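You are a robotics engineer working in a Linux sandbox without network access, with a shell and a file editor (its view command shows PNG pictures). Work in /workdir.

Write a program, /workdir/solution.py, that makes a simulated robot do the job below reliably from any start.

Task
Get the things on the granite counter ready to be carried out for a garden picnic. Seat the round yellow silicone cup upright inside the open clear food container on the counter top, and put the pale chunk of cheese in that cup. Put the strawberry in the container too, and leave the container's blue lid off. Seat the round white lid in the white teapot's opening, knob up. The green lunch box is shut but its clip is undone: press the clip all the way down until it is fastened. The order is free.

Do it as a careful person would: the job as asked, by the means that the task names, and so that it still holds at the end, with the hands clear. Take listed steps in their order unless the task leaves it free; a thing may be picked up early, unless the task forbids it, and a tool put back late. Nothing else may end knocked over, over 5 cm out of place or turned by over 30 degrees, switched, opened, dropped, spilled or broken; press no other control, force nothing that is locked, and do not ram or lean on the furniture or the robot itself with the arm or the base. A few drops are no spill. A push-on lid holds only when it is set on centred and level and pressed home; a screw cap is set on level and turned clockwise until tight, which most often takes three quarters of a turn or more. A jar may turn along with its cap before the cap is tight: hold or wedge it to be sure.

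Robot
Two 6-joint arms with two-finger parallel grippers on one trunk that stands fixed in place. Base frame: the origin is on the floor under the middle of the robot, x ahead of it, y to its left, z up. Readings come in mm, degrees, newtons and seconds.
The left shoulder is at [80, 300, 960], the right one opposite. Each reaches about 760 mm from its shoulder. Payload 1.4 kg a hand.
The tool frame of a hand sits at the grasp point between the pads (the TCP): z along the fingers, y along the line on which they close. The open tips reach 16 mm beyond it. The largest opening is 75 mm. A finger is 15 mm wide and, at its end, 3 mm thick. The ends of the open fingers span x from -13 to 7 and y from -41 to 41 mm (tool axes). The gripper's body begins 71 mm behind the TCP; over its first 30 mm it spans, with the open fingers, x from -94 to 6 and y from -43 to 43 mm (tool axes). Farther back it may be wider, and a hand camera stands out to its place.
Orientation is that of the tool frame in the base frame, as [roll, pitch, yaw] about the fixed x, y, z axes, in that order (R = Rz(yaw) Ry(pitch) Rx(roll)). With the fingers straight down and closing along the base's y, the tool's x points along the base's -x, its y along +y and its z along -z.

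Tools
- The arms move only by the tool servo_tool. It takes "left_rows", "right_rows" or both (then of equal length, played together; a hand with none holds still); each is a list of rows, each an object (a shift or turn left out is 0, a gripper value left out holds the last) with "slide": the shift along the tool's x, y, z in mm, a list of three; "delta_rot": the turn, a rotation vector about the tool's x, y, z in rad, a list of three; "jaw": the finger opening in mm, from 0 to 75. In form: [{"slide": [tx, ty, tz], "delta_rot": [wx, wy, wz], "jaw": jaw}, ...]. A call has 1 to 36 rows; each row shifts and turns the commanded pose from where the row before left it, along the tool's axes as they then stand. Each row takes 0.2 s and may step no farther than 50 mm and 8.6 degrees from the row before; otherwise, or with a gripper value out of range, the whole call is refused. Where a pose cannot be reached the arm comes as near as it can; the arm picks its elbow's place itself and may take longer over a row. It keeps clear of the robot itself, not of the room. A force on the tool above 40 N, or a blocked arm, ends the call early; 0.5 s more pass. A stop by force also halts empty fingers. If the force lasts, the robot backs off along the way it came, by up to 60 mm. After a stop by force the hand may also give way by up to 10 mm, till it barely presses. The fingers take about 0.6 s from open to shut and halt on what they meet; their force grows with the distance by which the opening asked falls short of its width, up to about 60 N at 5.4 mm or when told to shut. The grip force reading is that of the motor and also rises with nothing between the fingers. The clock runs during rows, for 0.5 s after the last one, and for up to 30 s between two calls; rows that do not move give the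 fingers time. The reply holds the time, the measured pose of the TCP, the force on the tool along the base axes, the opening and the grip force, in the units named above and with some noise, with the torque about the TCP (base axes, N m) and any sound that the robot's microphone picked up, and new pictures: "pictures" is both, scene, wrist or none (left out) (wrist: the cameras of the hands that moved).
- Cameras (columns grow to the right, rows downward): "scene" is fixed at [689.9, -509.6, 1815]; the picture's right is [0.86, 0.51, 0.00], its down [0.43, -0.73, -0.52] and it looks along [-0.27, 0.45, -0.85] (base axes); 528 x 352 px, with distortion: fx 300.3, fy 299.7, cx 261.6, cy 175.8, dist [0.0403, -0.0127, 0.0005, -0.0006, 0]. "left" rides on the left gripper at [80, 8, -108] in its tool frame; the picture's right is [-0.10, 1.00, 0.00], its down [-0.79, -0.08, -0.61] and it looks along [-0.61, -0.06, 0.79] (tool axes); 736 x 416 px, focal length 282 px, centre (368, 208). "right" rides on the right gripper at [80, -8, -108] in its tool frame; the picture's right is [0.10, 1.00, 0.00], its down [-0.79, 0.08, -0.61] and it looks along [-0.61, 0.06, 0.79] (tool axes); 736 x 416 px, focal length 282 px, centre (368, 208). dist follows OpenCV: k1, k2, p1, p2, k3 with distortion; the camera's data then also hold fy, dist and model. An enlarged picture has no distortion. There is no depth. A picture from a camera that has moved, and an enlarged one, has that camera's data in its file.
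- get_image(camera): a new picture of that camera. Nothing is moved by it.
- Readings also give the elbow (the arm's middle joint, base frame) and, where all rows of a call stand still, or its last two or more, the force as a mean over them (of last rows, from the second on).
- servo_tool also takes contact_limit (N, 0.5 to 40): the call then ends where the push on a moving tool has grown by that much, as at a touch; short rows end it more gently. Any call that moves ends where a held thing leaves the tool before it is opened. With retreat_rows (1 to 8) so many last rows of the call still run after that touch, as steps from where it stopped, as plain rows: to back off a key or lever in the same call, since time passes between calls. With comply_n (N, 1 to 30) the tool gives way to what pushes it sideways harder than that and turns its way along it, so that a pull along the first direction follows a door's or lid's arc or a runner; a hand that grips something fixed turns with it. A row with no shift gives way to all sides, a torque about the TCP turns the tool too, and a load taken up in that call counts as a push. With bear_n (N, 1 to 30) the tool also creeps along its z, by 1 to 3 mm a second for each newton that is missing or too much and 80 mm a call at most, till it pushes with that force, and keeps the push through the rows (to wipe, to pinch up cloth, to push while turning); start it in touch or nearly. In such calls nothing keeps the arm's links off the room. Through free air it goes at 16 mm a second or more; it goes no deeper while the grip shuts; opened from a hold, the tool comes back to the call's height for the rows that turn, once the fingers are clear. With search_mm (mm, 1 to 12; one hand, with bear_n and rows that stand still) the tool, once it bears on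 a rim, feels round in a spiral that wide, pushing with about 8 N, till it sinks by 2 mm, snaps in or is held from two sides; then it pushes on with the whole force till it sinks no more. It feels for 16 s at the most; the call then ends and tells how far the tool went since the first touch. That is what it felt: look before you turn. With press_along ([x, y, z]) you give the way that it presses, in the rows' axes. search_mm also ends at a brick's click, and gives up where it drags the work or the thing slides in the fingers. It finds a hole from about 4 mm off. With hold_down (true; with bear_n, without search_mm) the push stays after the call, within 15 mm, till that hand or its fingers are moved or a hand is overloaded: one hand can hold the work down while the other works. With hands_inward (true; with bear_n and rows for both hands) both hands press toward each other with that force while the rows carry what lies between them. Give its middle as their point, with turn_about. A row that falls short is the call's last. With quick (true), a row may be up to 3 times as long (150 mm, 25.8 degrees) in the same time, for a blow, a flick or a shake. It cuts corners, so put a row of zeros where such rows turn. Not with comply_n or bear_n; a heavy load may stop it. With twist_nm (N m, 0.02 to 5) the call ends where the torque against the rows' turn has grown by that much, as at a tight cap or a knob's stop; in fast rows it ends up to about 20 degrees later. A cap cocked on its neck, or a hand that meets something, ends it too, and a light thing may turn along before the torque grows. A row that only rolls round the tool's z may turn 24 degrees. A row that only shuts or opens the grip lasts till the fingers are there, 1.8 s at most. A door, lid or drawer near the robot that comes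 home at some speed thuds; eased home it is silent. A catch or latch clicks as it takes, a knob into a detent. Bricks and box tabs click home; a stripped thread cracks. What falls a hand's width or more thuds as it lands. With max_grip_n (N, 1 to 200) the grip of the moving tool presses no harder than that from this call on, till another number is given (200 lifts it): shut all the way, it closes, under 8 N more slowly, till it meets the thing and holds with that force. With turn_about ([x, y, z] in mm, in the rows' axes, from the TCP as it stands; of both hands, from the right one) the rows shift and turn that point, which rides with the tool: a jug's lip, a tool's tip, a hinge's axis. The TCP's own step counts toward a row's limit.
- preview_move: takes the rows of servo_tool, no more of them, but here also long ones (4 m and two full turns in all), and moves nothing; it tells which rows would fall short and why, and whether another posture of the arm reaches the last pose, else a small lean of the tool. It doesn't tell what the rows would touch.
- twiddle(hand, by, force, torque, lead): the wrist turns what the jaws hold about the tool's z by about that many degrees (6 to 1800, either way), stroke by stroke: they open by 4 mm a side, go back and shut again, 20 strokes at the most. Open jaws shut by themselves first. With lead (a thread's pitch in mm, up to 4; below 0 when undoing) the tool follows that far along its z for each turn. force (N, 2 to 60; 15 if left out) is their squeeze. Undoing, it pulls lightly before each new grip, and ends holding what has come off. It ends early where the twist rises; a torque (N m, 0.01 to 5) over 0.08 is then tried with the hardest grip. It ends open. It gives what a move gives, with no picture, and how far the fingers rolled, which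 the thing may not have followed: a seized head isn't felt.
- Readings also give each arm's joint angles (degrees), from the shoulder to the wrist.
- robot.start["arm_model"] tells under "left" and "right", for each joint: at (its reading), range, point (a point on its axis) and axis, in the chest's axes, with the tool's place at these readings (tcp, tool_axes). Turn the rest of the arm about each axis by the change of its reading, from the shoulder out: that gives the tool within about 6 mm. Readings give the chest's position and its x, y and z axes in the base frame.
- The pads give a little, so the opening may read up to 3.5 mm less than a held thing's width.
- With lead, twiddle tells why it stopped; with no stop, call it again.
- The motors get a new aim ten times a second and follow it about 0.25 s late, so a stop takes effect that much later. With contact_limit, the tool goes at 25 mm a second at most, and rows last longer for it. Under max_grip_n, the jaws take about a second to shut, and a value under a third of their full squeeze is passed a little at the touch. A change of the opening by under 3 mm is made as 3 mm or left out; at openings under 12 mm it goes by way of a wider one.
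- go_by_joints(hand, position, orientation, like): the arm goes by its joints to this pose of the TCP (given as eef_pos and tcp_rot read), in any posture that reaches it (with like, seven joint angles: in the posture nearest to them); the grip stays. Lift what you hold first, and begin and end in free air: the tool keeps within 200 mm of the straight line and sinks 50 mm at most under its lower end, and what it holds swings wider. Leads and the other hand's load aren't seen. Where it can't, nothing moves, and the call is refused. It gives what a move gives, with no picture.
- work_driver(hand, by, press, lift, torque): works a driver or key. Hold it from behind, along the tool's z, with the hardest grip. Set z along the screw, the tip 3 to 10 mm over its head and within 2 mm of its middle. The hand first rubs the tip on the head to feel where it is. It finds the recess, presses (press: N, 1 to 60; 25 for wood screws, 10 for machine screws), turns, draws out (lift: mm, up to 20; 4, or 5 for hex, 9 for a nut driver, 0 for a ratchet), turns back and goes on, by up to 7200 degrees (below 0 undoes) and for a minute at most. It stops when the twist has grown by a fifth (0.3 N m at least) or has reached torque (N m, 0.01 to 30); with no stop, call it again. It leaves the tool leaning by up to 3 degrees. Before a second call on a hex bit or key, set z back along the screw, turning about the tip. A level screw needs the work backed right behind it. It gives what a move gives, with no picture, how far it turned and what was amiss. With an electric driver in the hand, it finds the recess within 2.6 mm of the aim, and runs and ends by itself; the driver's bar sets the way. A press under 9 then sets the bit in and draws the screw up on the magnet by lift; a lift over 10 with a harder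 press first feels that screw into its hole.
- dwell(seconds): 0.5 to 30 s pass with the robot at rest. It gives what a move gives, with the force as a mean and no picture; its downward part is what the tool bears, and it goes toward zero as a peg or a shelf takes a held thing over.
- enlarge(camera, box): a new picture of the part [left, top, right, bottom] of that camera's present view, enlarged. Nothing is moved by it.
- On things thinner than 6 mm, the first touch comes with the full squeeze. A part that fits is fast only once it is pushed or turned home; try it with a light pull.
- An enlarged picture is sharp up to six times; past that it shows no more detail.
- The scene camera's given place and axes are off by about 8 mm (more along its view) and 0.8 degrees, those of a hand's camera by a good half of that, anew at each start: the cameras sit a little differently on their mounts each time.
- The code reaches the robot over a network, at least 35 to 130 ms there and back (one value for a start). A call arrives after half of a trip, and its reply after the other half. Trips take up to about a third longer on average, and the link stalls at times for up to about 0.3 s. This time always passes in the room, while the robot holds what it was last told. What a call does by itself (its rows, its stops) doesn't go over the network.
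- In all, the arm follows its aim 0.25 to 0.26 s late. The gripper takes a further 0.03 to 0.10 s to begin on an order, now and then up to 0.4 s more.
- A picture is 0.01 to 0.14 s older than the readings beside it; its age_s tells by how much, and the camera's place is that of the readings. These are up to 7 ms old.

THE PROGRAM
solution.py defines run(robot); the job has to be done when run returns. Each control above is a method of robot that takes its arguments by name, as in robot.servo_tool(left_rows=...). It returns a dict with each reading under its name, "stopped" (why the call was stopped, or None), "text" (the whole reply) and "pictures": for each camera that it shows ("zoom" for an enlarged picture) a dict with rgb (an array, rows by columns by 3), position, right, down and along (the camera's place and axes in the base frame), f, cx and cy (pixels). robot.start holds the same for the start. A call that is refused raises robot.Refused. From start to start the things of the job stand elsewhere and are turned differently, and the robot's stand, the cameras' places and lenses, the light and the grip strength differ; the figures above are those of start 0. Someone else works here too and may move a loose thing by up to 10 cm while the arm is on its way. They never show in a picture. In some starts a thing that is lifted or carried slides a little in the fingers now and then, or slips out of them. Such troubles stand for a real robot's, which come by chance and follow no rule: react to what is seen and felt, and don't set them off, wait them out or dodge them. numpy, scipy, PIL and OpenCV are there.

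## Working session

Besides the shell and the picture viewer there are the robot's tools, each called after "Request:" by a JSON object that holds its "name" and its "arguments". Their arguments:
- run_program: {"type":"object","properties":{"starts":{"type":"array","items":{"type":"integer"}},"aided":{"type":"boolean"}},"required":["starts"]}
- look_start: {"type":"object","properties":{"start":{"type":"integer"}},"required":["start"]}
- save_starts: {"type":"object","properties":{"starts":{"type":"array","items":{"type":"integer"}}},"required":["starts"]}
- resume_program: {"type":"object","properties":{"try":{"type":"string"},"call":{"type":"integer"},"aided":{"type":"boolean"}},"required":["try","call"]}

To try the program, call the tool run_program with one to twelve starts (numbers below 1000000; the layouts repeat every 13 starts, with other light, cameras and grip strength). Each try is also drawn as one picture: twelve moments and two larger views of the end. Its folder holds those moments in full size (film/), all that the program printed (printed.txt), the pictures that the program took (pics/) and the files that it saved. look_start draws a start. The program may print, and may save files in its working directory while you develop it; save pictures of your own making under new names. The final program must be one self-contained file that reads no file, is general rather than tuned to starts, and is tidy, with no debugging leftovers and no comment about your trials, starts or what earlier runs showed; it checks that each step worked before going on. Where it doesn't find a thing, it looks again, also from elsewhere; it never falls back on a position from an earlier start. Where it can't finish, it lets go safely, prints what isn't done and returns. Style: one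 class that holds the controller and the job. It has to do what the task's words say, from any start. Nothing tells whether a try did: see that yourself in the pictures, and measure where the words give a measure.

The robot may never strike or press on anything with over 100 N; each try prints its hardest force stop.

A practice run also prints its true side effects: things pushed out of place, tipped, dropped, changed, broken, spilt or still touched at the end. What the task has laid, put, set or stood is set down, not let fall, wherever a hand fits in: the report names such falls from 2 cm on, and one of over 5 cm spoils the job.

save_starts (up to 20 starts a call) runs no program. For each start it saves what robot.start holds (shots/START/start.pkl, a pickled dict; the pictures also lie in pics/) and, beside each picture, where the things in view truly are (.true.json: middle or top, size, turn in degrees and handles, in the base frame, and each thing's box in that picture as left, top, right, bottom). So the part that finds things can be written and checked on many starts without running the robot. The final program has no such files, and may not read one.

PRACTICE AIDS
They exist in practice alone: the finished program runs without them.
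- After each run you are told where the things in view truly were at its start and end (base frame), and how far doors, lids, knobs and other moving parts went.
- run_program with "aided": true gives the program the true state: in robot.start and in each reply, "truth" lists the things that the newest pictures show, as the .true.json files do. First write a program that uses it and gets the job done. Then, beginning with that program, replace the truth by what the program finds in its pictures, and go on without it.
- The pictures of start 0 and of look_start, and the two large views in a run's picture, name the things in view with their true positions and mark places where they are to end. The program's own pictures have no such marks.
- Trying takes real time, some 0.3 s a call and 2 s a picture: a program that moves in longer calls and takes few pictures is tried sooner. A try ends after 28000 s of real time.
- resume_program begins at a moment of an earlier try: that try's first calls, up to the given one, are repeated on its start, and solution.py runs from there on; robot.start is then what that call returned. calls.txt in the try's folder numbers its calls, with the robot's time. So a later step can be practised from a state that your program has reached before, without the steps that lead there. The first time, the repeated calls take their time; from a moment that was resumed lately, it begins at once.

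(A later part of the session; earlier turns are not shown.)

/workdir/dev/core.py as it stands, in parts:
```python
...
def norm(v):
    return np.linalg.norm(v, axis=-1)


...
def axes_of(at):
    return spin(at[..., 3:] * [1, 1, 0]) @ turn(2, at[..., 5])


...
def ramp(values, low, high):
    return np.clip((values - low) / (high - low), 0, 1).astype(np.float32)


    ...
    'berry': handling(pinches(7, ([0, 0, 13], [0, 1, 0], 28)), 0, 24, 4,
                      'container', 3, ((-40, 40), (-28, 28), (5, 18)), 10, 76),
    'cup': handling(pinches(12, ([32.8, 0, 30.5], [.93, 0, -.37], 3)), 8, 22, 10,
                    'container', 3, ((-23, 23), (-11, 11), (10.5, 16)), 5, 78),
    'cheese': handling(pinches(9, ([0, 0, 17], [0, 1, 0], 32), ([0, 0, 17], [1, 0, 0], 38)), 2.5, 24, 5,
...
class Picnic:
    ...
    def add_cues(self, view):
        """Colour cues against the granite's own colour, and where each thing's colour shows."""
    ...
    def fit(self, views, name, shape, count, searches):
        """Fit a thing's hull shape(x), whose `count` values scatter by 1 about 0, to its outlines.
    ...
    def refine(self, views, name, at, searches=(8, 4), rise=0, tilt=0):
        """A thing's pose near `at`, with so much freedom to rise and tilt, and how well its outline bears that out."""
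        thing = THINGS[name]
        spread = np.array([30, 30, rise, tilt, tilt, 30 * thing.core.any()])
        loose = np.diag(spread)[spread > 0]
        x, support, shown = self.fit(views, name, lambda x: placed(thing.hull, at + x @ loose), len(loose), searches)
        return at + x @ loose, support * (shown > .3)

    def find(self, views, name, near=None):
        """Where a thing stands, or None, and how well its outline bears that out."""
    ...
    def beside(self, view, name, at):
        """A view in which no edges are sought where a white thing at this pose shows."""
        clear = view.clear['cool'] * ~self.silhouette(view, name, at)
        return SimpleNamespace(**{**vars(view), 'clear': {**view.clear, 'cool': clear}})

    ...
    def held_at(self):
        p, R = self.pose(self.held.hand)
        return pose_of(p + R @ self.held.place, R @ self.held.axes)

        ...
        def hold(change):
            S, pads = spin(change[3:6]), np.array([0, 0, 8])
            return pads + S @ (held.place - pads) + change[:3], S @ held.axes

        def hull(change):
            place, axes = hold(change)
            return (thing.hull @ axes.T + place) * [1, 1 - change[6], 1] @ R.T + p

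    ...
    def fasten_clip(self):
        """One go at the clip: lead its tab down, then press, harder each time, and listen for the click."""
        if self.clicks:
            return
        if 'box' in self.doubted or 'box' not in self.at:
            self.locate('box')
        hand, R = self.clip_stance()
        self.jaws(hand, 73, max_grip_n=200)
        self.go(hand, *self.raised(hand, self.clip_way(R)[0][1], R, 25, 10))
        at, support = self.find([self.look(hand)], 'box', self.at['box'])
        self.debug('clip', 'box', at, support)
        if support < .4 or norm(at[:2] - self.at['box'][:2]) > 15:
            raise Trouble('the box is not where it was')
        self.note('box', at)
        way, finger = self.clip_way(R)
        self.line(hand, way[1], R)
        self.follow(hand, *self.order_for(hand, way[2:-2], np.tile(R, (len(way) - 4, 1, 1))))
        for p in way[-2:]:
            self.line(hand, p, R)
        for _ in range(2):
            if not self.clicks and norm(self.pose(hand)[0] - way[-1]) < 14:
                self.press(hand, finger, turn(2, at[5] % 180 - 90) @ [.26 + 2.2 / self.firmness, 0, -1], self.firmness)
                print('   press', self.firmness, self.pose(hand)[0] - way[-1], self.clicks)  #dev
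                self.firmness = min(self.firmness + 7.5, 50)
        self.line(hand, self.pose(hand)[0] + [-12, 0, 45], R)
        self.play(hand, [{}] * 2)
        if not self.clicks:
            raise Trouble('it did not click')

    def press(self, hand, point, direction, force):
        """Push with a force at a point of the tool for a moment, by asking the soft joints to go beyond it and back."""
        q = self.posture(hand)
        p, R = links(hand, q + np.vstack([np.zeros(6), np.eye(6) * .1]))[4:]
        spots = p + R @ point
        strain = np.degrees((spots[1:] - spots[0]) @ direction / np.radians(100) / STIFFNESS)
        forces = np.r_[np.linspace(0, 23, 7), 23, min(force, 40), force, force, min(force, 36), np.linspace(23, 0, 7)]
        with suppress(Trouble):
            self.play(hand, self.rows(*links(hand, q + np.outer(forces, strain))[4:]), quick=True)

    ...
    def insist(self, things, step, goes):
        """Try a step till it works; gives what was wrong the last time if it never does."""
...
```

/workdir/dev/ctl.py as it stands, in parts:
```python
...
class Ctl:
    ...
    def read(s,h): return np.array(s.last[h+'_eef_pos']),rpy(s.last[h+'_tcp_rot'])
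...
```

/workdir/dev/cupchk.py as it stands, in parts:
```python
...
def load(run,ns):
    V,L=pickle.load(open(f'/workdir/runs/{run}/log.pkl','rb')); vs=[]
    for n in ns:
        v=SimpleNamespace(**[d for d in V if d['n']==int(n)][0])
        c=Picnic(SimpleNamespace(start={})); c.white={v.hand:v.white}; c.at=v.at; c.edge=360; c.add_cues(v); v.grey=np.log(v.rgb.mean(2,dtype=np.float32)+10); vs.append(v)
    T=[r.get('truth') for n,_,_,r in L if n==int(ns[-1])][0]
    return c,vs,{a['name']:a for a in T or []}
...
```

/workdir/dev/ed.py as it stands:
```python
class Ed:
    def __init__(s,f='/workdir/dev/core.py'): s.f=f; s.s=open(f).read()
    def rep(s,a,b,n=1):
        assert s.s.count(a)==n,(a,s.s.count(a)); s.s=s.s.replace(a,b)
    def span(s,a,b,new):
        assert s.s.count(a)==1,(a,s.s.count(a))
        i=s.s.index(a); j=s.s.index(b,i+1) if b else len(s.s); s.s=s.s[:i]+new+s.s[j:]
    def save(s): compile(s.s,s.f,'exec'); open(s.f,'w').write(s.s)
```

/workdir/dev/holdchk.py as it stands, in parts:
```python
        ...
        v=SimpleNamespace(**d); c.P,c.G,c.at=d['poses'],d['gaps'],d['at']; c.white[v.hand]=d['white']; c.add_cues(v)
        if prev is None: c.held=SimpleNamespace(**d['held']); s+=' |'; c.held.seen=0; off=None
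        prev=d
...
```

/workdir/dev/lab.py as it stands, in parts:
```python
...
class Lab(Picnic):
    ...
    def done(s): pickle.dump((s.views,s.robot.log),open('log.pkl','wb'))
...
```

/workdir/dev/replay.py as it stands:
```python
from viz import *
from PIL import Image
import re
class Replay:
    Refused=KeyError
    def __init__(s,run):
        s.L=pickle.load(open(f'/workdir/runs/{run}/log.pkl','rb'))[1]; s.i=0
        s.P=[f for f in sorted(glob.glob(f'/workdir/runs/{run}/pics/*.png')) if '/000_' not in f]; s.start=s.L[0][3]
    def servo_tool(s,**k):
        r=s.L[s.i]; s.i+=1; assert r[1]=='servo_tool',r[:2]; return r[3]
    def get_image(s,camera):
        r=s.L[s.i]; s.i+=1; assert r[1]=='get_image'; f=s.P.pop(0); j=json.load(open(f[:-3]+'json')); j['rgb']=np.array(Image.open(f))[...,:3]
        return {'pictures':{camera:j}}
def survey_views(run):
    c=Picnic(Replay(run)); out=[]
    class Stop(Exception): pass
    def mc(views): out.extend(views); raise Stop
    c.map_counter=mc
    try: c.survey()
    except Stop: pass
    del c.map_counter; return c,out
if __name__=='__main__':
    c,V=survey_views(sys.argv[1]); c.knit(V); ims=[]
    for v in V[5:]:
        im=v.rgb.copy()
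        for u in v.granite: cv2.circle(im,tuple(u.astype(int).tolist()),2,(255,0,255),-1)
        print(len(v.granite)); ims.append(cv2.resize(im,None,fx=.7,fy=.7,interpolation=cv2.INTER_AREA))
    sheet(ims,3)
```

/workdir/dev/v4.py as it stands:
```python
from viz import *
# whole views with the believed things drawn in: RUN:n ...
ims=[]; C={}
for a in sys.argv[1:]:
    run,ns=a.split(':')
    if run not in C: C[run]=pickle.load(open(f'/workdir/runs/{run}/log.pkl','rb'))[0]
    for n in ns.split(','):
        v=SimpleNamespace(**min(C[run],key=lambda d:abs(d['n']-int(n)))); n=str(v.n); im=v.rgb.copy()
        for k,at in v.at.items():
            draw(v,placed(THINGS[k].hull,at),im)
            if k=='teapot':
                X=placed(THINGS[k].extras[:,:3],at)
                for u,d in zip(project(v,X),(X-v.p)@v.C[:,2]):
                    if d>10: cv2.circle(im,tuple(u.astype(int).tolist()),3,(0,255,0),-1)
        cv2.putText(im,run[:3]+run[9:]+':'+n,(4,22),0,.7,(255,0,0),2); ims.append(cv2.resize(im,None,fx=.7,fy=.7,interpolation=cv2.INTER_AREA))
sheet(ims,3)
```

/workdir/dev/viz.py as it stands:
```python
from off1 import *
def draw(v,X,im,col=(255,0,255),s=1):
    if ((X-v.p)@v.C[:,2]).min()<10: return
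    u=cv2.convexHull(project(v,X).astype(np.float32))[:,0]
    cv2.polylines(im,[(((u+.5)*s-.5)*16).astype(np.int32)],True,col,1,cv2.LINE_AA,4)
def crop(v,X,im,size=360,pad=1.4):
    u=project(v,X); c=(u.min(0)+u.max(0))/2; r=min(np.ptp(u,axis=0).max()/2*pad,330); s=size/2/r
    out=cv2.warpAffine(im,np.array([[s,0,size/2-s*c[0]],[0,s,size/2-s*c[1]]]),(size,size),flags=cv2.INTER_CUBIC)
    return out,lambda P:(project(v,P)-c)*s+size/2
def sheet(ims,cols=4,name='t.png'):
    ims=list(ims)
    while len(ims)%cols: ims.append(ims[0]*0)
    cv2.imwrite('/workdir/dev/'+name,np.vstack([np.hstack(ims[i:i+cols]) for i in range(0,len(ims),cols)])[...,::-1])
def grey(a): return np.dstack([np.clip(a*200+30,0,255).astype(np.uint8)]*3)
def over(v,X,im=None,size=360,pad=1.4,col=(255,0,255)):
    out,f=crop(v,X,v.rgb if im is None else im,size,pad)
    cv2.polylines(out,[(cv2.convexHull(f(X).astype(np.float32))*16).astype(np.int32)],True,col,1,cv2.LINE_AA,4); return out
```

```bash
cd /workdir/dev; cat > e13.py <<'E'
from ed import Ed
e=Ed()
e.rep("""        if held.name == 'lid' and 'teapot' in self.at:
            view = self.beside(view, 'teapot', self.at['teapot'])
""","")
e.rep("""        if support > .4:
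            held.place, held.axes = hold(change)
""","""        unmoved = self.fit([view], held.name, lambda x: hull(0 * change), 1, ())[1]
        if support > max(.4, min(held.support - .05, unmoved + .15)):
            held.place, held.axes = hold(change)
            held.support = support
""")
e.rep("""axes=R.T @ axes_of(at), width=width,
""","""axes=R.T @ axes_of(at), width=width, support=0,
""")
e.rep("""            seen, support = self.find([view], anchor, base) if view and host else (base, 0)
""","""            seen, support = self.find([self.beside(view, held.name, self.held_at())], anchor, base) if view and host else (base, 0)
""")
e.rep("no edges are sought where a white thing at this pose shows.","no white thing's edges are sought where a thing at this pose shows.")
e.save()
E
python3 e13.py; sed -i 's/c.held.seen=0/c.held.support=0/' holdchk.py; python3 holdchk.py lid 050 052 057 | grep -v host
```

```text
0501  | 45:0.79 t0 (1,1,-1) 47:0.75 t-1 (-0,-1,-1)
05012  | 47:0.67 t-0 (4,1,-1) 49:0.56 t0 (3,2,-1)
0504  | 50:0.73 t0 (2,1,-1) 52:0.51 t1 (2,-0,-1)
0506  | 42:0.73 t-0 (6,0,-2) 44:0.56 t-0 (6,-2,-2)
05226  | 43:0.74 t1 (9,-0,0) 45:0.69 t1 (9,1,-1) 49:0.72 t-0 (11,0,-1) 53:0.69 t1 (5,-2,-1) | 96:0.90 t1 (10,1,-1) 98:0.76 t1 (9,1,-1) 101:0.68 t-2 (9,2,-1) 104:0.68 t-2 (9,1,-1)
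05228  | 44:0.62 t-0 (5,-3,-1) 46:0.78 t0 (5,-2,-2) 52:0.78 t-0 (5,-2,-1)
05229  | 46:0.81 t-0 (-5,-4,-1) 48:0.60 t0 (-4,-5,-1) 56:0.63 t0 (-4,-5,-0)
05231  | 52:0.65 t3 (-3,-2,2) 54:0.82 t1 (0,-2,-1) 60:0.53 t5 (-1,-3,-0) 63:0.89 t-1 (-0,-2,-1) 65:0.89 t-0 (0,-2,-0)
05233  | 45:0.63 t-1 (8,1,-1) 47:0.82 t1 (8,1,-2) 50:0.59 t-1 (7,1,-1) 54:0.68 t-1 (8,1,-1)
05235  | 42:0.79 t-0 (6,-3,-0) 44:0.54 t-0 (7,-1,0) 48:0.35 t0 (5,-0,-0) 50:0.53 t-0 (7,-1,-0)
05236  | 48:0.68 t1 (10,0,-4) 50:0.62 t1 (11,-0,-3)
05238  | 42:0.79 t0 (2,1,-1) 44:0.48 t-0 (3,-0,-0) 46:0.40 t-1 (3,-1,-1) 48:0.47 t-1 (1,-0,-0)
05740  | 42:0.80 t0 (-0,2,-1) 44:0.55 t0 (0,0,-1) 46:0.23 t0 (-1,-1,-3) 48:0.40 t0 (0,-0,-1)
05741  | 42:0.73 t-0 (6,-4,-1) 44:0.68 t0 (6,-2,-1) 50:0.72 t0 (5,-2,-1)
05742  | 47:0.82 t1 (-6,-4,0) 49:0.60 t0 (-4,-4,0) 57:0.46 t3 (-4,-5,1) | 95:0.63 t0 (-4,-5,2) 97:0.48 t2 (-4,-5,1) 103:0.54 t2 (-4,-5,1) 108:0.74 t1 (-2,-5,1) 111:0.53 t1 (-2,-4,0)
05743  | 42:0.69 t0 (8,-0,-4) 44:0.49 t1 (7,-3,-3) 50:0.49 t2 (4,-2,-2) | 88:0.68 t1 (3,-1,-1) 90:0.53 t0 (2,-1,-1) 96:0.49 t0 (2,-1,-1) | 134:0.71 t1 (2,-1,-1) 136:0.46 t-0 (2,-1,-1) 142:0.51 t1 (2,-1,-1) | 181:0.71 t0 (3,-1,-1) 183:0.51 t1 (2,-1,-1) 189:0.47 t1 (2,-1,-1)
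05744  | 43:0.51 t-1 (0,-2,-1) 45:0.59 t2 (-1,-3,-1) 51:0.58 t1 (-0,-3,-0) 55:0.69 t-1 (-1,-2,-1) 58:0.76 t-1 (-1,-3,-1)
05745  | 44:0.76 t1 (5,1,-1) 46:0.65 t-0 (4,-2,-1)
05747  | 46:0.74 t0 (3,-6,-1) 48:0.72 t1 (3,-4,-1)
05750  | 42:0.83 t1 (14,1,-2) 44:0.63 t1 (13,-2,-2)
05751  | 59:0.81 t-0 (6,-1,-2) 61:0.51 t0 (5,-0,-2)
05764  | 45:0.77 t-1 (3,0,-1) 47:0.59 t-1 (1,-0,0)
[1.1 6.1]
```

```bash
cd /workdir/dev; for n in cup berry cheese; do python3 holdchk.py $n 052 057 | cut -c1-230 > /tmp/h_$n.txt; tail -1 /tmp/h_$n.txt; done; grep -v host /tmp/h_cup.txt | head -20; grep host /tmp/h_cup.txt | head -20
```

```text
[3.8 5.2]
[18.2  5.3]
[3.3 4.7]
05226  | 161:0.67 t-2 (8,2,2) 163:0.72 t-1 (8,1,2) 166:0.68 t-2 (8,1,2) 169:0.68 t-2 (8,2,2)
05228  | 124:0.25 t-1 (-1,1,-4) 126:0.61 t0 (0,0,1) 129:0.72 t-0 (1,1,1) 132:0.70 t1 (0,1,2)
05229  | 114:0.80 t-2 (-8,-2,2) 116:0.96 t2 (-8,-4,2) 119:0.85 t-1 (-7,-4,2) 122:0.95 t0 (-7,-5,2)
05231  | 118:0.75 t-4 (-4,1,1) 120:0.85 t5 (-2,2,1) 123:0.86 t-5 (-2,2,0) 125:0.81 t-2 (-1,1,-0)
05233  | 117:0.74 t-1 (4,-1,1) 119:0.71 t-0 (5,-1,1) 122:0.74 t-1 (4,-1,1) 125:0.76 t-1 (4,-0,2)
05235  | 104:0.89 t-4 (0,3,0) 106:0.97 t-1 (3,3,1) 108:0.95 t-3 (3,3,0) 110:0.84 t-2 (5,2,1)
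05236  | 115:0.90 t-2 (5,1,2) 117:0.83 t-1 (6,1,2) 120:0.79 t-2 (5,1,2) 122:0.76 t-1 (5,1,2)
05238  | 161:0.86 t-3 (4,3,0) 163:0.81 t-5 (5,2,0) 166:0.81 t-1 (5,2,2) | 185:0.81 t-2 (1,-1,2) 187:0.66 t-0 (2,-2,2) 190:0.65 t-1 (1,-2,2) 193:0.85 t0 (2,-2,2)
05740  | 116:0.28 t1 (3,-3,-1) 118:0.34 t-1 (-1,-3,-1) 121:0.26 t2 (-1,-5,-1) 127:0.33 t-1 (-1,-4,-1)
05741  | 116:0.62 t-1 (-0,-1,1) 118:0.74 t-1 (1,0,1) 121:0.66 t-0 (0,-1,1) 124:0.80 t1 (1,-0,2)
05742  | 171:0.77 t-2 (-6,-1,1) 173:0.95 t-2 (-6,-2,2) 175:0.88 t-3 (-6,-2,1) 178:0.92 t-2 (-5,-3,0)
05743  | 241:0.34 t-2 (-1,2,-3) 243:0.70 t4 (-2,-1,1) 245:0.64 t-3 (-2,-1,1) 247:0.70 t-1 (-2,0,-1)
05744  | 110:0.90 t-1 (-6,1,2) 112:0.84 t5 (-3,3,1) 115:0.91 t-4 (-3,3,1) 118:0.94 t-1 (-2,2,-1)
05745  | 101:0.88 t-2 (1,4,3) 103:0.92 t-4 (4,5,3) 106:0.89 t-4 (3,5,3) 109:0.86 t-2 (4,4,2)
05747  | 121:0.73 t-1 (-3,-1,1) 123:0.91 t1 (0,-2,2) 126:0.95 t-1 (0,-1,1) 128:0.91 t-0 (1,-1,1)
05750  | 117:0.46 t-3 (7,-1,1) 119:0.69 t3 (5,-1,2) 122:0.58 t-3 (4,-2,1) 124:0.59 t0 (5,-1,1)
05751  | 170:0.90 t-3 (1,2,0) 172:0.81 t-3 (1,2,2) 175:0.74 t-3 (1,3,0) 179:0.77 t-2 (2,2,2) | 204:0.72 t0 (3,-4,0) 206:0.87 t4 (-2,-3,1) 212:0.85 t-4 (-1,-4,-1) 214:0.81 t-2 (-1,-4,-0)
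05764  | 155:0.83 t-3 (2,1,2) 157:0.78 t-2 (3,1,1) 160:0.83 t-2 (3,1,1) 163:0.78 t-2 (3,1,1) | 185:0.45 t22 (-1,-15,1) 187:0.54 t15 (-6,-9,1)
[3.8 5.2]
      host  0.77[1. 0.]>0.77[1. 0.] 0.00[0. 1.]>0.00[0. 1.] 0.91[ 0. -1.]>0.84[ 0. -1.]
      host  0.80[ 1. -1.]>0.80[ 1. -1.] 0.87[ 1. -1.]>0.87[ 1. -1.] 0.73[ 1. -1.]>0.83[ 1. -1.]
      host  0.85[0. 0.]>0.85[0. 0.] 0.80[1. 0.]>0.84[1. 0.] 0.71[-0. -0.]>0.73[-0. -0.]
      host  0.69[ 1. -1.]>0.69[ 1. -1.] 0.70[ 0. -1.]>0.70[ 0. -1.] 0.57[ 1. -0.]>0.56[ 1. -0.]
      host  0.89[ 1. -0.]>0.88[ 1. -0.] 0.85[1. 0.]>0.80[1. 0.] 0.89[ 0. -0.]>0.87[ 0. -0.]
      host  0.83[ 0. -1.]>0.73[ 0. -0.] 0.72[0. 1.]>0.76[0. 0.] 0.66[0. 0.]>0.69[0. 0.]
      host  0.92[0. 0.]>0.94[0. 0.] 0.82[0. 0.]>0.82[0. 0.] 0.92[0. 1.]>0.90[0. 1.]
      host  0.19[95. 49.]>0.19[95. 49.] 0.08[ 34. -35.]>0.08[ 34. -35.] 0.89[ 1. -0.]>0.82[1. 0.] 0.77[1. 0.]>0.81[1. 0.] 0.81[0. 0.]>0.84[1. 0.]
      host  0.85[ 1. -1.]>0.85[ 1. -1.] 0.79[-1. -2.]>0.81[-1. -2.] 0.82[-0. -2.]>0.77[-0. -2.]
      host  0.82[ 2. -0.]>0.82[ 2. -0.] 0.82[ 0. -0.]>0.82[ 0. -0.] 0.72[ 1. -1.]>0.70[ 1. -1.]
      host  0.84[-0. -0.]>0.84[-0. -0.] 0.97[ 1. -0.]>0.87[ 1. -0.] 0.89[-1. -1.]>0.88[-0. -1.]
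      host  0.60[3. 0.]>0.58[3. 1.] 0.71[-1. -1.]>0.70[-1. -1.] 0.73[ 1. -0.]>0.68[ 1. -0.]
      host  0.76[ 0. -1.]>0.76[ 0. -1.] 0.87[0. 0.]>0.87[0. 0.] 0.75[ 1. -0.]>0.77[ 1. -0.]
      host  0.82[1. 0.]>0.86[ 0. -0.] 0.92[ 0. -1.]>0.93[ 0. -1.] 0.83[ 1. -0.]>0.81[ 1. -0.]
      host  0.81[-0. -1.]>0.80[-0. -0.] 0.71[ 0. -0.]>0.71[ 0. -0.] 0.71[-0. -1.]>0.69[-0. -1.]
      host  0.78[ 2. -0.]>0.84[2. 0.] 0.94[-0.  0.]>0.94[-0.  0.] 0.91[1. 0.]>0.90[1. 0.]
      host  0.76[ 1. -0.]>0.76[ 1. -0.] 0.62[-0. -1.]>0.62[-0. -1.] 0.02[-83.  90.]>0.02[-83.  90.] 0.86[1. 0.]>0.92[1. 0.] 0.88[ 1. -0.]>0.88[ 1. -0.] 0.84[1. 1.]>0.90[1. 1.]
      host  0.72[1. 1.]>0.72[1. 1.] 0.00[0. 2.]>0.00[0. 2.] 0.00[-1.  4.]>0.00[-1.  4.] 0.83[ 0. -0.]>0.83[ 0. -0.]
```

```bash
cd /workdir; awk '/mark berry/,/mark cup/' runs/057_start64/log.txt | grep -v "hold \[" | cut -c1-190; cd dev; python3 v4.py 057_start64:183,185,187 057_start40:116,118,121
```

```text
mark berry call 141
cup namespace(risk=np.float64(7.145900746779254), hand='right', pinch=np.int64(25), yaw=np.float64(290.0), goal=array([ 605.1, -173. ,  929. ,    2. ,    4.8, -135.6]))
relay 2.994173695967641 [570.5 114.2 916.    0.    0.  150.1]
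 [144] look left 171 moved [-0.  -0.4 -0.2] at [ 552.2  163.3 1024.7] tilt 29
   take cup [579.  188.4 929.2] [  0.   0. 230.] d [-0.5 -0.1  0. ] sup 0.91 fill 0.92 TRUE [577. 188. 930.] 142.0 0
 [148] look left 159 moved [ 0.4  0.3 -0. ] at [554.1 165.2 979. ] tilt 32
   take cup [579.2 188.4 929.2] [  0.   0. 230.] d [ 0.2 -0.   0. ] sup 0.83 fill 0.92 TRUE [577. 188. 930.] 142.0 0
 [151] look left 155 moved [-0.3 -0.1 -0.2] at [552.8 165.7 947.9] tilt 29
   take cup [579.3 188.5 929.2] [  0.   0. 230.] d [0.1 0.1 0. ] sup 0.82 fill 0.89 TRUE [577. 188. 930.] 142.0 0
   shut cup gap 4.3 10.9 TRUE [576. 187. 932.] 141.0 3
 [155] look left 171 moved [-0.3 -1.  -0.4] at [552.5 164.4 982.1] tilt 32
   in hand cup [578.3 186.4 967.4] [   0.1   -1.7 -129.2] d [-2.3  0.2  2.9] sup 0.83 fill 0.65 gap 4.6 11.2 TRUE [576. 185. 965.] 141.0 5
   put risk 0.10841764185318989 None
 [157] look left 332 moved [0.3 1.1 0.3] at [532.7 103.7 993.1] tilt 34
   in hand cup [565.1 120.9 974.1] [  -3.5   -5.3 -140.4] d [ 3.3 -0.4 -4.9] sup 0.78 fill 0.69 gap 4.3 10.8 TRUE [562. 120. 973.] 131.0 8
   host cup gap 4.3 10.8 TRUE [562. 120. 973.] 131.0 8
 [160] look left 327 moved [ 0.1 -0.   0.2] at [540.7  96.3 978.2] tilt 31
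   in hand cup [571.9 114.3 958.2] [  -1.4   -2.3 -140. ] d [-0.1  0.   0.1] sup 0.83 fill 0.69 gap 4.3 11.3 TRUE [569. 113. 957.] 131.0 5
   host cup gap 4.3 11.3 TRUE [569. 113. 957.] 131.0 5
 [163] look left 377 moved [0.2 0.1 0.1] at [539.3  95.8 962.1] tilt 29
   in hand cup [569.9 114.2 941.8] [  -0.3   -0.8 -140. ] d [-0.1  0.1  0.1] sup 0.78 fill 0.69 gap 4.3 10.0 TRUE [567. 113. 941.] 131.0 3
   host cup gap 4.3 10.0 TRUE [567. 113. 941.] 131.0 3
   down cup [569.5 114.3 932.9] [   0.3    0.1 -140. ] d [-1.   0.2  1.6] sup 0.00 gap 4.3 10.4 TRUE [566. 113. 932.] 131.0 2
cup namespace(risk=np.float64(2.543909643718092), hand='right', pinch=np.int64(18), yaw=np.float64(160.0), goal=array([ 598.6, -179.2,  926.7,    3.6,    3.2,  118.5]))
 [173] look right 318 moved [ 0.1 -0.1 -0.6] at [ 504.7   83.9 1024.5] tilt 44
   take cup [568.1 111.7 929.2] [  0.   0. 160.] d [-1.4 -2.6  0. ] sup 0.88 fill 0.91 TRUE [566. 112. 930.] 133.0 0
 [176] look right 142 moved [ 0.3 -0.4 -0. ] at [532.4 119.9 973.5] tilt 51
   take cup [568.1 111.4 929.2] [  0.   0. 160.] d [ 0.  -0.3  0. ] sup 0.84 fill 0.93 TRUE [566. 112. 930.] 133.0 0
 [181] look right 103 moved [-0.6  0.4  0. ] at [533.7 119.6 948.3] tilt 48
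   take cup [567.9 111.4 929.2] [  0.   0. 160.] d [-0.2 -0.   0. ] sup 0.69 fill 0.90 TRUE [566. 112. 930.] 133.0 0
   shut cup gap 1.9 11.0 TRUE [565. 116. 931.] 137.0 2
 [185] look right 224 moved [ 0.3  0.1 -0.3] at [533.4 118.7 981.4] tilt 51
   in hand cup [562.6 100.  965.5] [-23.2   9.8 148.3] d [ -8.5 -17.9   3.7] sup 0.45 fill 0.51 gap 1.9 10.4 TRUE [564. 115. 964.] 137.0 3
   put risk 11.882466687116231 [-16.1   8.   15. ]
 [187] look right 277 moved [-0.1 -0.3 -0. ] at [ 528.  -180.8 1043.1] tilt 42
   in hand cup [ 545.5 -209.5 1019.4] [ -9.5  20.3 124.3] d [ 6.5  3.3 -6.4] sup 0.54 fill 0.64 gap 1.6 8.8 TRUE [ 551. -201. 1018.] 108.0 7
   host container [ 585.8 -175.5  942.8] [  0.    0.  163.1] d [ 0.3 -0.2  0. ] sup 0.83 fill 0.84 gap 1.6 8.8 TRUE [ 584. -175.  943.] -18.0 0
   host container [ 585.5 -175.3  942.8] [  0.    0.  162.2] d [0. 0. 0.] sup 0.00 gap 1.6 9.5 TRUE [ 584. -175.  943.] -18.0 0
   host container [ 585.5 -175.3  942.8] [  0.    0.  162.2] d [0. 0. 0.] sup 0.00 gap 1.6 8.6 TRUE [ 584. -175.  943.] -18.0 0
   down cup [ 599.1 -187.5  943.5] [ -3.2   3.3 118.7] d [-0.1 -0.4 -0.7] sup 0.00 gap 1.6 9.4 TRUE [ 605. -179.  946.] 103.0 12
 [198] look right 334 moved [-0.   0.3  0. ] at [ 546.8 -172.8 1014.2] tilt 20
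   check container [ 585.3 -175.4  942.8] [  0.   0. 161.] d [-0.2 -0.1  0. ] sup 0.83 TRUE [ 584. -174.  943.] -19.0 0
   check cup [ 609.1 -177.8  932.2] [  0.    0.  117.6] d [11.3 10.8  0. ] sup 0.95 fill 0.92 TRUE [ 607. -178.  934.] 102.0 0
mark cup call 198
```

View /workdir/dev/t.png

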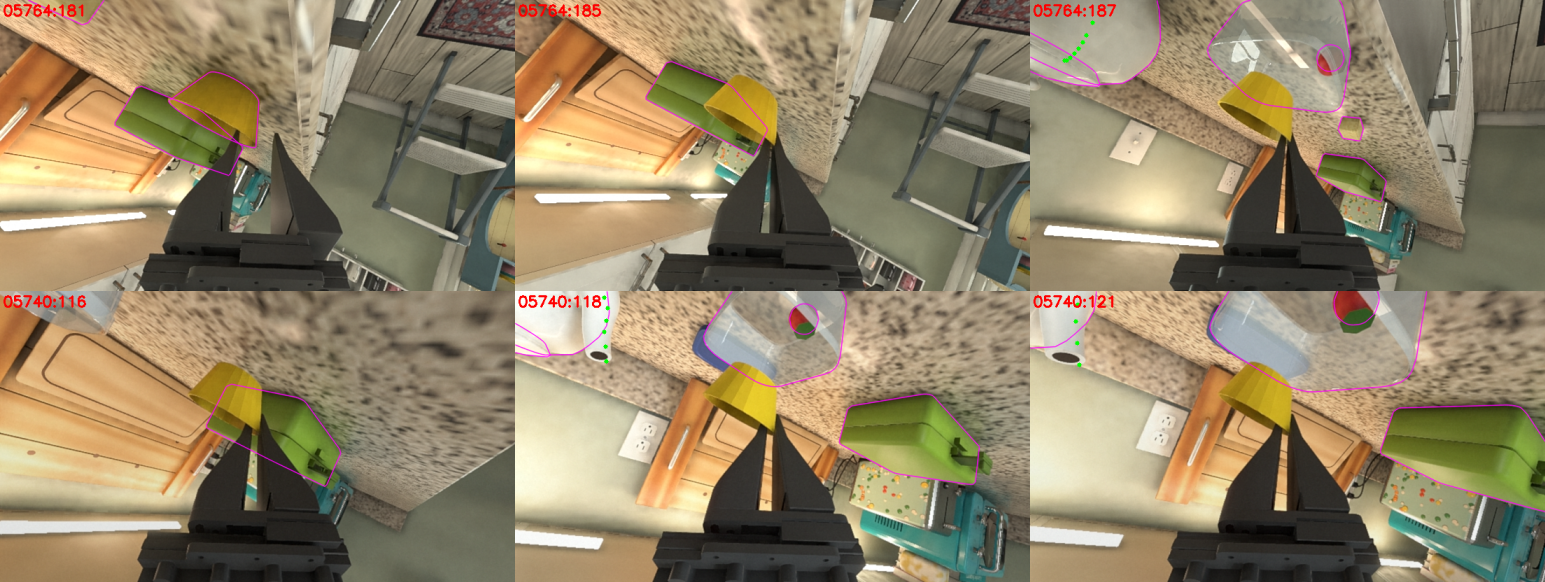

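```bash
cd /workdir/dev; cp core.py /tmp/core_a.py; for v in "ramp(gold, .3, 1.1) * 1.2" "ramp(gold, .5, 1.1) * 1.2" "ramp(gold - abs(warm - .2), .2, 1) * 1.2"; do cp /tmp/core_a.py core.py; python3 - "$v" <<'E'
import sys
from ed import Ed
e=Ed(); e.rep("'yellow': (r + g - 2 * b) / .9","'yellow': "+sys.argv[1]); e.save()
E
echo "== $v"; python3 holdchk.py cup 052 057 | grep -v host > /tmp/h.txt; grep "^05740\|^05764\|^05228\|^05743\|^05750\|^\[" /tmp/h.txt | cut -c1-230; done; cp /tmp/core_a.py core.py
```

```text
== ramp(gold, .3, 1.1) * 1.2
05228  | 124:0.45 t-1 (-3,0,-1) 126:0.84 t-1 (-1,0,2) 129:0.90 t-1 (0,1,2) 132:0.85 t1 (-1,1,2)
05740  | 116:0.76 t-1 (1,-4,2) 118:0.88 t2 (-3,-3,2) 121:0.77 t1 (-3,-5,2) 127:0.94 t1 (-3,-4,2)
05743  | 241:0.42 t3 (2,2,0) 243:0.91 t5 (-3,-1,2) 245:0.88 t-5 (-2,-1,1) 247:0.96 t-1 (-1,0,-1)
05750  | 117:0.51 t-3 (7,-1,1) 119:0.86 t1 (6,-1,3) 122:0.52 t-2 (4,-2,1) 124:0.89 t0 (5,-2,1)
05764  | 155:0.91 t-3 (2,1,3) 157:0.97 t-2 (3,1,2) 160:0.96 t-3 (2,1,2) 163:0.83 t-2 (2,1,2) | 185:0.62 t-1 (2,-5,2) 187:0.94 t3 (-2,-4,3)
[2.9 5.3]
== ramp(gold, .5, 1.1) * 1.2
05228  | 124:0.51 t-0 (-4,0,-1) 126:0.94 t-0 (-1,0,2) 129:0.92 t-2 (-0,1,2) 132:0.99 t1 (-1,1,2)
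05740  | 116:0.78 t-1 (1,-4,2) 118:0.95 t2 (-3,-3,2) 121:0.85 t1 (-3,-5,2) 127:1.00 t1 (-3,-4,2)
05743  | 241:0.62 t-4 (-3,-0,0) 243:0.93 t5 (-3,-1,2) 245:0.89 t-5 (-3,-1,1) 247:0.96 t-2 (-2,0,-1)
05750  | 117:0.60 t-3 (7,-1,1) 119:0.73 t0 (7,-1,3) 122:0.54 t1 (6,-2,2) 124:0.59 t2 (6,1,-4)
05764  | 155:0.90 t-4 (2,1,3) 157:0.97 t-4 (2,1,3) 160:0.97 t-4 (2,2,3) 163:0.98 t-2 (2,1,2) | 185:0.88 t-1 (2,-5,2) 187:0.95 t3 (-2,-4,3)
[3.2 5.5]
== ramp(gold - abs(warm - .2), .2, 1) * 1.2
05228  | 124:0.80 t-2 (-2,-0,0) 126:0.80 t-1 (-0,0,2) 129:0.88 t-1 (1,1,2) 132:0.92 t1 (-0,1,2)
05740  | 116:0.78 t-1 (1,-4,2) 118:0.75 t2 (-3,-3,2) 121:0.78 t1 (-3,-5,2) 127:0.94 t1 (-3,-4,2)
05743  | 241:0.75 t-5 (-2,-0,0) 243:0.92 t5 (-3,-1,2) 245:0.87 t-5 (-3,-1,1) 247:0.95 t-1 (-2,0,-1)
05750  | 117:0.47 t-4 (8,-1,1) 119:0.85 t1 (6,-1,3) 122:0.48 t-2 (4,-2,1) 124:0.93 t0 (5,-2,1)
05764  | 155:0.86 t-3 (2,1,3) 157:0.97 t-3 (2,1,2) 160:0.95 t-4 (2,2,2) 163:0.84 t-2 (2,1,2) | 185:0.87 t-1 (2,-5,2) 187:0.95 t3 (-2,-4,3)
[3.  5.3]
```

```bash
cd /workdir/dev; cat > cuechk.py <<'E'
from lab import *
import sys,glob
class Off(Picnic):
    def __init__(s): s.white={}; s.at={}; s.held=None; s.edge=300
S={0:[],1:[]}
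for f in sorted(sum([glob.glob(f'/workdir/runs/{r}_start*/log.pkl') for r in sys.argv[1:]],[])):
    V,L=pickle.load(open(f,'rb')); c=Off(); prev=None
    for i,d in enumerate(V):
        nxt=[bool(e['held'] and e['held']['name']=='cup') for e in V[i+1:i+4]]; was=prev; prev=bool(d['held'] and d['held']['name']=='cup')
        if prev or not d['sure'] or not (any(nxt) or was): continue
        v=SimpleNamespace(**d); c.at=d['at']; c.white[v.hand]=d['white']; c.add_cues(v)
        if 'cup' not in c.at: continue
        at,sup=c.refine([v],'cup',c.at['cup']); S[int(bool(was))].append([sup,*(at-c.at['cup'])[:2]])
for k in S: a=np.array(S[k]); print(k,len(a),np.round(np.sort(a[:,0])[:12]*100),np.median(a[:,0]).round(2),np.median(norm(a[:,1:])).round(2))
E
python3 cuechk.py 052 057; python3 - <<'E'
from ed import Ed
e=Ed(); e.rep("'yellow': (r + g - 2 * b) / .9","'yellow': ramp(gold - abs(warm - .2), .2, 1) * 1.2"); e.save()
E
python3 cuechk.py 052 057; cat svy.py | head -20
```

```text
0 59 [ 0. 35. 48. 53. 54. 66. 66. 67. 68. 68. 68. 69.] 0.81 0.46
1 21 [76. 82. 89. 90. 91. 91. 91. 92. 92. 93. 93. 93.] 0.93 5.55
0 59 [ 0. 69. 74. 79. 80. 81. 81. 81. 83. 83. 84. 85.] 0.91 0.5
1 21 [38. 39. 57. 59. 66. 68. 72. 73. 81. 83. 83. 83.] 0.83 5.33
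from replay import *
import os
def surveyed(run):
    f=f'/workdir/dev/cache/{run}.pkl'; os.makedirs('/workdir/dev/cache',exist_ok=True)
    if not os.path.exists(f):
        c,V=survey_views(run); V=c.map_counter(V); d={k:v for k,v in c.__dict__.items() if k!='robot'}
        for v in V: [v.__dict__.pop(k) for k in('cues','shows','clear')]
        pickle.dump((d,V),open(f,'wb'))
    d,V=pickle.load(open(f,'rb')); c=Picnic(SimpleNamespace(start={})); c.__dict__.update(d)
    for v in V: c.add_cues(v)
    st=int(run.split('start')[1]); T={a['name']:a for a in json.load(open(f'/workdir/shots/{st%13}/pics/000_scene.true.json'))} if 0 else None
    return c,V
if __name__=='__main__':
  for run in sys.argv[1:]:
    c,V=surveyed(run); print(run,len(V),'edge',c.edge)
    for name in THINGS:
        out=[]
        for place in c.likely_places(V,name):
            at,s=c.refine(V,name,c.scan(V,name,place),(10,5))
            fl=[c.filled(v,name,at) for v in V if (at[:3]-v.p)@v.C[:,2]>30]; fl=[f for f in fl if f>0]
```

```bash
cd /workdir/dev; for v in "1.2 * (gold - abs(warm - .2))" "1.5 * gold - 1.2 * abs(warm - .2)" ; do cp /tmp/core_a.py core.py; python3 - "$v" <<'E'
import sys
from ed import Ed
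e=Ed(); e.rep("'yellow': (r + g - 2 * b) / .9","'yellow': "+sys.argv[1]); e.save()
E
echo "== $v"; python3 holdchk.py cup 052 057 | grep -v host > /tmp/h.txt; grep "^05740\|^05764\|^05228\|^05743\|^05750\|^\[" /tmp/h.txt | cut -c1-230; python3 cuechk.py 052 057; done
```

```text
== 1.2 * (gold - abs(warm - .2))
05228  | 124:0.72 t-2 (-2,-0,0) 126:0.78 t-1 (-0,0,2) 129:0.78 t-1 (1,1,2) 132:0.73 t1 (-0,1,2)
05740  | 116:0.74 t-1 (1,-4,2) 118:0.50 t2 (-3,-4,0) 121:0.61 t1 (-3,-5,2) 127:0.85 t1 (-3,-4,2)
05743  | 241:0.62 t-5 (-2,0,-0) 243:0.92 t5 (-3,-1,2) 245:0.85 t-4 (-3,-1,1) 247:0.89 t-1 (-2,0,-1)
05750  | 117:0.37 t-3 (9,1,-2) 119:0.77 t4 (5,-1,2) 122:0.75 t-1 (5,-2,1) 124:0.82 t0 (5,-1,1)
05764  | 155:0.90 t-3 (3,1,2) 157:0.88 t-2 (3,1,1) 160:0.88 t-2 (3,1,1) 163:0.74 t-2 (3,1,0) | 185:0.80 t-1 (2,-5,1) 187:0.86 t3 (-1,-4,3)
[2.7 5.2]
0 59 [ 0. 64. 67. 69. 72. 72. 73. 73. 73. 75. 75. 75.] 0.84 0.37
1 21 [56. 58. 58. 61. 71. 76. 78. 79. 81. 81. 81. 83.] 0.81 5.19
== 1.5 * gold - 1.2 * abs(warm - .2)
05228  | 124:0.79 t-2 (-2,-0,0) 126:0.78 t-1 (-0,0,2) 129:0.75 t-1 (1,1,2) 132:0.72 t1 (-0,1,2)
05740  | 116:0.77 t-1 (0,-4,2) 118:0.50 t2 (-3,-4,1) 121:0.47 t1 (-3,-5,1) 127:0.81 t1 (-3,-4,2)
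05743  | 241:0.71 t-5 (-2,0,-0) 243:0.92 t5 (-3,-1,2) 245:0.86 t-4 (-3,-1,1) 247:0.96 t-1 (-2,0,-1)
05750  | 117:0.55 t-3 (7,-1,1) 119:0.86 t2 (6,-1,2) 122:0.48 t-2 (4,-2,1) 124:0.88 t0 (5,-2,1)
05764  | 155:0.92 t-3 (2,1,2) 157:0.84 t-2 (3,1,1) 160:0.86 t-2 (3,1,1) 163:0.74 t-2 (3,1,1) | 185:0.87 t-1 (2,-5,1) 187:0.87 t3 (-1,-4,3)
[2.7 5.2]
0 59 [ 0. 69. 71. 73. 74. 75. 75. 77. 78. 79. 80. 80.] 0.87 0.36
1 21 [60. 65. 68. 68. 68. 77. 77. 77. 78. 78. 79. 80.] 0.79 5.22
```

```bash
cd /workdir/dev; for v in "ramp(gold - abs(warm - .2), .2, 1) + ramp(r + g - 2 * b, -.5, .6)" ; do cp /tmp/core_a.py core.py; python3 - "$v" <<'E'
import sys
from ed import Ed
e=Ed(); e.rep("'yellow': (r + g - 2 * b) / .9","'yellow': "+sys.argv[1]); e.save()
E
echo "== $v"; python3 holdchk.py cup 052 057 | grep -v host > /tmp/h.txt; grep "^05740\|^05764\|^05228\|^05743\|^05750\|^\[" /tmp/h.txt | cut -c1-230; python3 cuechk.py 052 057; done
```

```text
== ramp(gold - abs(warm - .2), .2, 1) + ramp(r + g - 2 * b, -.5, .6)
05228  | 124:0.70 t-1 (-2,-0,0) 126:0.72 t-1 (-0,0,2) 129:0.77 t-1 (1,1,2) 132:0.78 t1 (-0,1,2)
05740  | 116:0.75 t-1 (1,-4,2) 118:0.43 t3 (-3,-4,-1) 121:0.40 t2 (-3,-6,-1) 127:0.75 t1 (-2,-4,2)
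05743  | 241:0.72 t-5 (-2,0,-0) 243:0.91 t5 (-3,-1,2) 245:0.88 t-4 (-3,-1,1) 247:0.92 t-1 (-2,0,-1)
05750  | 117:0.41 t-3 (9,-1,1) 119:0.80 t4 (5,-1,2) 122:0.66 t-3 (4,-2,1) 124:0.89 t0 (5,-1,1)
05764  | 155:0.83 t-3 (2,1,2) 157:0.89 t-1 (3,1,1) 160:0.87 t-2 (3,1,1) 163:0.89 t-2 (3,1,0) | 185:0.80 t-2 (3,-5,1) 187:0.87 t3 (-1,-4,3)
[2.6 5.1]
0 59 [ 0. 82. 83. 84. 84. 85. 85. 85. 85. 86. 86. 87.] 0.91 0.4
1 21 [42. 62. 63. 80. 81. 82. 82. 83. 84. 85. 87. 87.] 0.87 5.41
```

```bash
cd /workdir/dev; cat >> cuechk.py <<'E'
E
sed -i "s/S\[int(bool(was))\].append(\[sup,\*(at-c.at\['cup'\])\[:2\]\])/S[int(bool(was))].append([sup,*(at-c.at['cup'])[:2]])\n        if was and sup<.85: a2,s2=c.find([v],'cup',c.at['cup']); fr,b=c.leaning_cup([v],a2); print(f[14:26],d['n'],round(sup,2),round(s2,2),round(b,2),fr[3:5],(a2-c.at['cup'])[:2])/" cuechk.py; python3 cuechk.py 050 052 057
```

```text
050_start1/l 171 0.77 0.77 0.95 [-0.2 -0.1] [7.2 1.2]
050_start12/ 207 0.81 0.81 1.0 [-0.3  0.3] [7.3 1.8]
050_start6/l 124 0.72 0.72 0.97 [-0.5  0.1] [2.7 0.9]
052_start28/ 144 0.8 0.8 0.95 [0.4 0.4] [4.7 2.7]
052_start29/ 132 0.83 0.83 0.88 [-0.8 -0.7] [ 4.8 -0.3]
052_start31/ 139 0.62 0.62 0.88 [ 1.7 -1.2] [10.9 -5.5]
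052_start38/ 203 0.82 0.82 0.93 [0.9 0.2] [ 7.3 -5.8]
057_start40/ 136 0.81 0.81 0.99 [-0.6  0.7] [-0.4  0.6]
057_start41/ 136 0.42 0.72 0.95 [5.7 1.6] [8.1 9.5]
057_start50/ 142 0.84 0.84 0.91 [ 2.  -0.2] [5.8 1.3]
057_start51/ 225 0.82 0.82 0.96 [-1.1 -1.6] [6.4 0. ]
057_start64/ 198 0.63 0.63 0.95 [-0.2  1.1] [10.4 10.2]
0 75 [ 0. 76. 80. 82. 83. 84. 84. 84. 85. 85. 85. 85.] 0.91 0.41
1 27 [42. 62. 63. 72. 77. 80. 81. 81. 82. 82. 83. 84.] 0.86 5.41
```

```bash
cd /workdir; sed -i "s/'container', 3, ((-23, 23)/'container', 4, ((-23, 23)/; s/'container', 3, ((-40, 40), (-28, 28), (5, 18))/'container', 4, ((-40, 40), (-28, 28), (6, 18))/" dev/core.py; cat > dev/clipstat.py <<'E'
from lab import *
import sys,glob
for f in sorted(sum([glob.glob(f'/workdir/runs/{r}_start*/log.pkl') for r in sys.argv[1:]],[])):
    V,L=pickle.load(open(f,'rb')); txt=open(f[:-3]+'txt').read(); n0=int(txt.split('mark cheese call ')[1].split()[0]) if 'mark cheese' in txt else 0
    s=''; b0=None; last=None
    for n,name,kw,r in L:
        if n<=n0: continue
        T={t['name']:t for t in r.get('truth',[])}
        if 'lunch box' not in T: continue
        b=np.array(T['lunch box']['centre'][:2]); 
        if b0 is None: b0=last=b
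        h='left' if 'left_rows' in kw else 'right'
        if kw.get('quick') or norm(b-last)>2:
            s+=f" [{n}{'Q' if kw.get('quick') else ''} {(b-last)[0]:.0f},{(b-last)[1]:.0f} y{T['lunch box']['yaw']:.0f} c{T.get('lunch box clip',{}).get('now','?')}{' STOP' if r['stopped'] else ''}]"; last=b
    print(f.split('/')[3][:3]+f.split('/')[3][9:],'L',int(f.split('start')[1].split('/')[0])%13,b0,s)
E
cd dev; python3 clipstat.py 050 052 057
```

```text
0501 L 1 [626. 252.]  [211Q 1,0 y-90 c0.5]
05012 L 12 [726. 319.]  [276Q 4,0 y-90 c7.0] [277Q 2,0 y-90 c0.4 STOP]
0504 L 4 [626. 234.]  [172Q 1,0 y-90 c-0.0]
0506 L 6 [576. 367.]  [161Q 2,0 y-90 c6.7] [162Q 0,0 y-90 c0.5]
05226 L 0 [576. 383.]  [283Q 1,0 y-90 c-0.0]
05228 L 2 [626. 264.]  [187Q 1,0 y-90 c1.0] [188Q 0,0 y-90 c-0.0]
05229 L 3 [678. 360.]  [170 5,0 y-90 c7.0] [171Q 3,0 y-90 c7.1] [172Q 4,0 y-90 c7.1 STOP] [173Q 6,1 y-90 c-0.0 STOP]
05231 L 5 [626. 370.]  [181Q 1,0 y-90 c6.9] [182Q 1,0 y-90 c6.9] [183Q 4,0 y-90 c7.1 STOP] [194Q 2,0 y-90 c7.0] [195Q 1,0 y-90 c7.2] [196Q 5,0 y-91 c7.1 STOP] [208Q 2,0 y-91 c7.0] [209Q 5,0 y-91 c7.2 STOP] [210Q 6,1 y-91 c1.0 STOP]
05233 L 7 [576. 297.]  [172Q 1,0 y-90 c-0.0]
05235 L 9 [626. 260.]  [161Q 1,0 y-90 c-0.0]
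05236 L 10 [576. 321.]  [174Q 1,0 y-90 c0.0]
05238 L 12 [726. 319.]  [271Q 1,0 y-90 c-0.0]
05740 L 1 [626. 252.]  [176Q 1,0 y-90 c-0.0]
05741 L 2 [626. 264.]  [199Q 1,0 y-90 c-0.0]
05742 L 3 [678. 360.]  [230 7,0 y-90 c7.1] [231Q 4,1 y-91 c6.8] [232Q 6,0 y-91 c7.1 STOP] [243 3,0 y-91 c7.1] [244Q 4,0 y-91 c3.7 STOP] [245Q 6,0 y-91 c2.1 STOP]
05743 L 4 [626. 234.]  [299Q 1,0 y-90 c0.1]
05744 L 5 [626. 370.]  [167Q 1,0 y-90 c7.0] [168Q 4,0 y-90 c7.2 STOP] [180Q 6,0 y-90 c7.1 STOP] [181Q 6,1 y-90 c7.0 STOP] [193Q 6,0 y-90 c2.3 STOP] [194Q 3,0 y-90 c-0.0 STOP]
05745 L 6 [576. 367.]  [157Q 1,0 y-90 c0.5]
05747 L 8 [576. 291.]  [192Q 1,0 y-90 c0.9] [193Q 0,0 y-90 c-0.0]
05750 L 11 [576. 360.]  [188Q 8,1 y-90 c0.0]
05751 L 12 [726. 319.]  [286Q 1,0 y-90 c-0.0]
05764 L 12 [726. 319.]  [261Q 2,0 y-90 c7.0] [262Q 3,0 y-90 c7.1 STOP] [273 3,0 y-90 c7.2] [274Q 4,0 y-90 c3.5 STOP] [275Q 4,1 y-90 c-0.0 STOP] [276 7,0 y-89 c0.0]
```

```bash
cd /workdir; grep mark runs/057_start44/log.txt; awk '/mark cheese/,0' runs/057_start44/log.txt | cut -c1-200; cat > solution.py <<'E'
import sys
sys.path.insert(0,'/workdir/dev')
from lab import *
def run(robot):
    c=Lab(robot,'/workdir/runs/057_start44/cheese.pkl'); c.clicks=0; c.firmness=62
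    try: print(c.insist(('box',),c.fasten_clip,1))
    finally:
        for n,name,kw,r in c.robot.log:
            if kw.get('quick'): print(n,r['stopped'],[l for l in r['text'].split('\n') if l.startswith(('heard','stop'))],[(t['centre'],t.get('now')) for t in r.get('truth',[]) if 'lunch' in t['name']])
        c.done()
E
sed -i 's/self.firmness = min(self.firmness + 7.5, 50)/self.firmness = min(self.firmness + 9, 63)/; s/forces = np.r_\[np.linspace(0, 23, 7), 23, min(force, 40), force, force, min(force, 36), np.linspace(23, 0, 7)\]/forces = np.r_[np.linspace(0, 23, 7), 23, min(force, 12 + force \/ 1.8), force, force, min(force, 12 + force \/ 1.8), np.linspace(23, 0, 7)]/' dev/core.py; grep -n "forces = \|firmness = " dev/core.py
```

```text
mark surveyed call 32
mark lid call 70
mark berry call 99
mark cup call 128
mark cheese call 159
mark cheese call 159
 [162] look left 230 moved [-0.5  1.   0.3] at [ 549.2  372.1 1067.4] tilt 39
   clip box [628.9 368.1 950.6] [ 0.   0.  89.9] d [ 0.3 -0.3  0. ] sup 0.71 TRUE [626. 370. 936.] -90.0 0
   press 27 [-0.   0.3  0.8] 0
 [168] !! stopped in row 11 (left hand): the arm was blocked (hand on something outside); the commanded pose is now the measured one [-2.8  0.3  4. ]
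   press 34.5 [2.7 0.4 0.5] 0
TROUBLE it did not click
 [172] look left 239 moved [ 0.4 -0.2 -0.2] at [ 547.7  377.3 1071.4] tilt 31
   locate box [633.2 367.9 950.6] [ 0.   0.  89.5] d [ 4.3 -0.2  0. ] sup 0.68 TRUE [631. 370. 936.] -90.0 0
 [175] look left 188 moved [-0.7 -0.   0.2] at [ 553.2  360.4 1058. ] tilt 38
   clip box [632.9 369.1 950.6] [ 0.   0.  89.8] d [-0.3  1.2  0. ] sup 0.70 TRUE [631. 370. 936.] -90.0 0
 [180] !! stopped in row 11 (left hand): the arm was blocked (hand on something outside); the commanded pose is now the measured one [-5.2 -1.6  2.7]
   press 42.0 [ 4.3 -1.6  0.4] 0
 [181] !! stopped in row 10 (left hand): the force on the tool passed its limit at 44 N (the readings are from after the stop); the commanded pose is now the measured one [-8.4 -1.   2.5]
   press 49.5 [ 8.7 -0.2 -0.1] 0
TROUBLE it did not click
 [185] look left 213 moved [-0.1  0.3 -0.3] at [ 560.5  360.4 1065.6] tilt 35
   locate box [645.6 370.  950.6] [ 0.   0.  89.9] d [12.7  0.9  0. ] sup 0.80 TRUE [643. 371. 936.] -90.0 0
 [188] look left 171 moved [0.2 0.1 0.3] at [ 568.   369.3 1059. ] tilt 38
   clip box [645.8 370.2 950.6] [ 0.  0. 90.] d [0.2 0.2 0. ] sup 0.74 TRUE [643. 371. 936.] -90.0 0
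 [193] !! stopped in row 10 (left hand): the force on the tool passed its limit at 42 N (the readings are from after the stop); the commanded pose is now the measured one [-10.5  -0.1   3.1]
   press 50 [ 5.2  0.8 -1.1] 0
 [194] !! stopped in row 10 (left hand): the force on the tool passed its limit at 47 N (the readings are from after the stop); the commanded pose is now the measured one [-12.   -1.4   2.9]
   press 50 [ 8.   1.8 -1.3] 1
END calls 197 cpu 72
287:        self.firmness = 27
1559:                self.firmness = min(self.firmness + 9, 63)
1571:        forces = np.r_[np.linspace(0, 23, 7), 23, min(force, 12 + force / 1.8), force, force, min(force, 12 + force / 1.8), np.linspace(23, 0, 7)]
```

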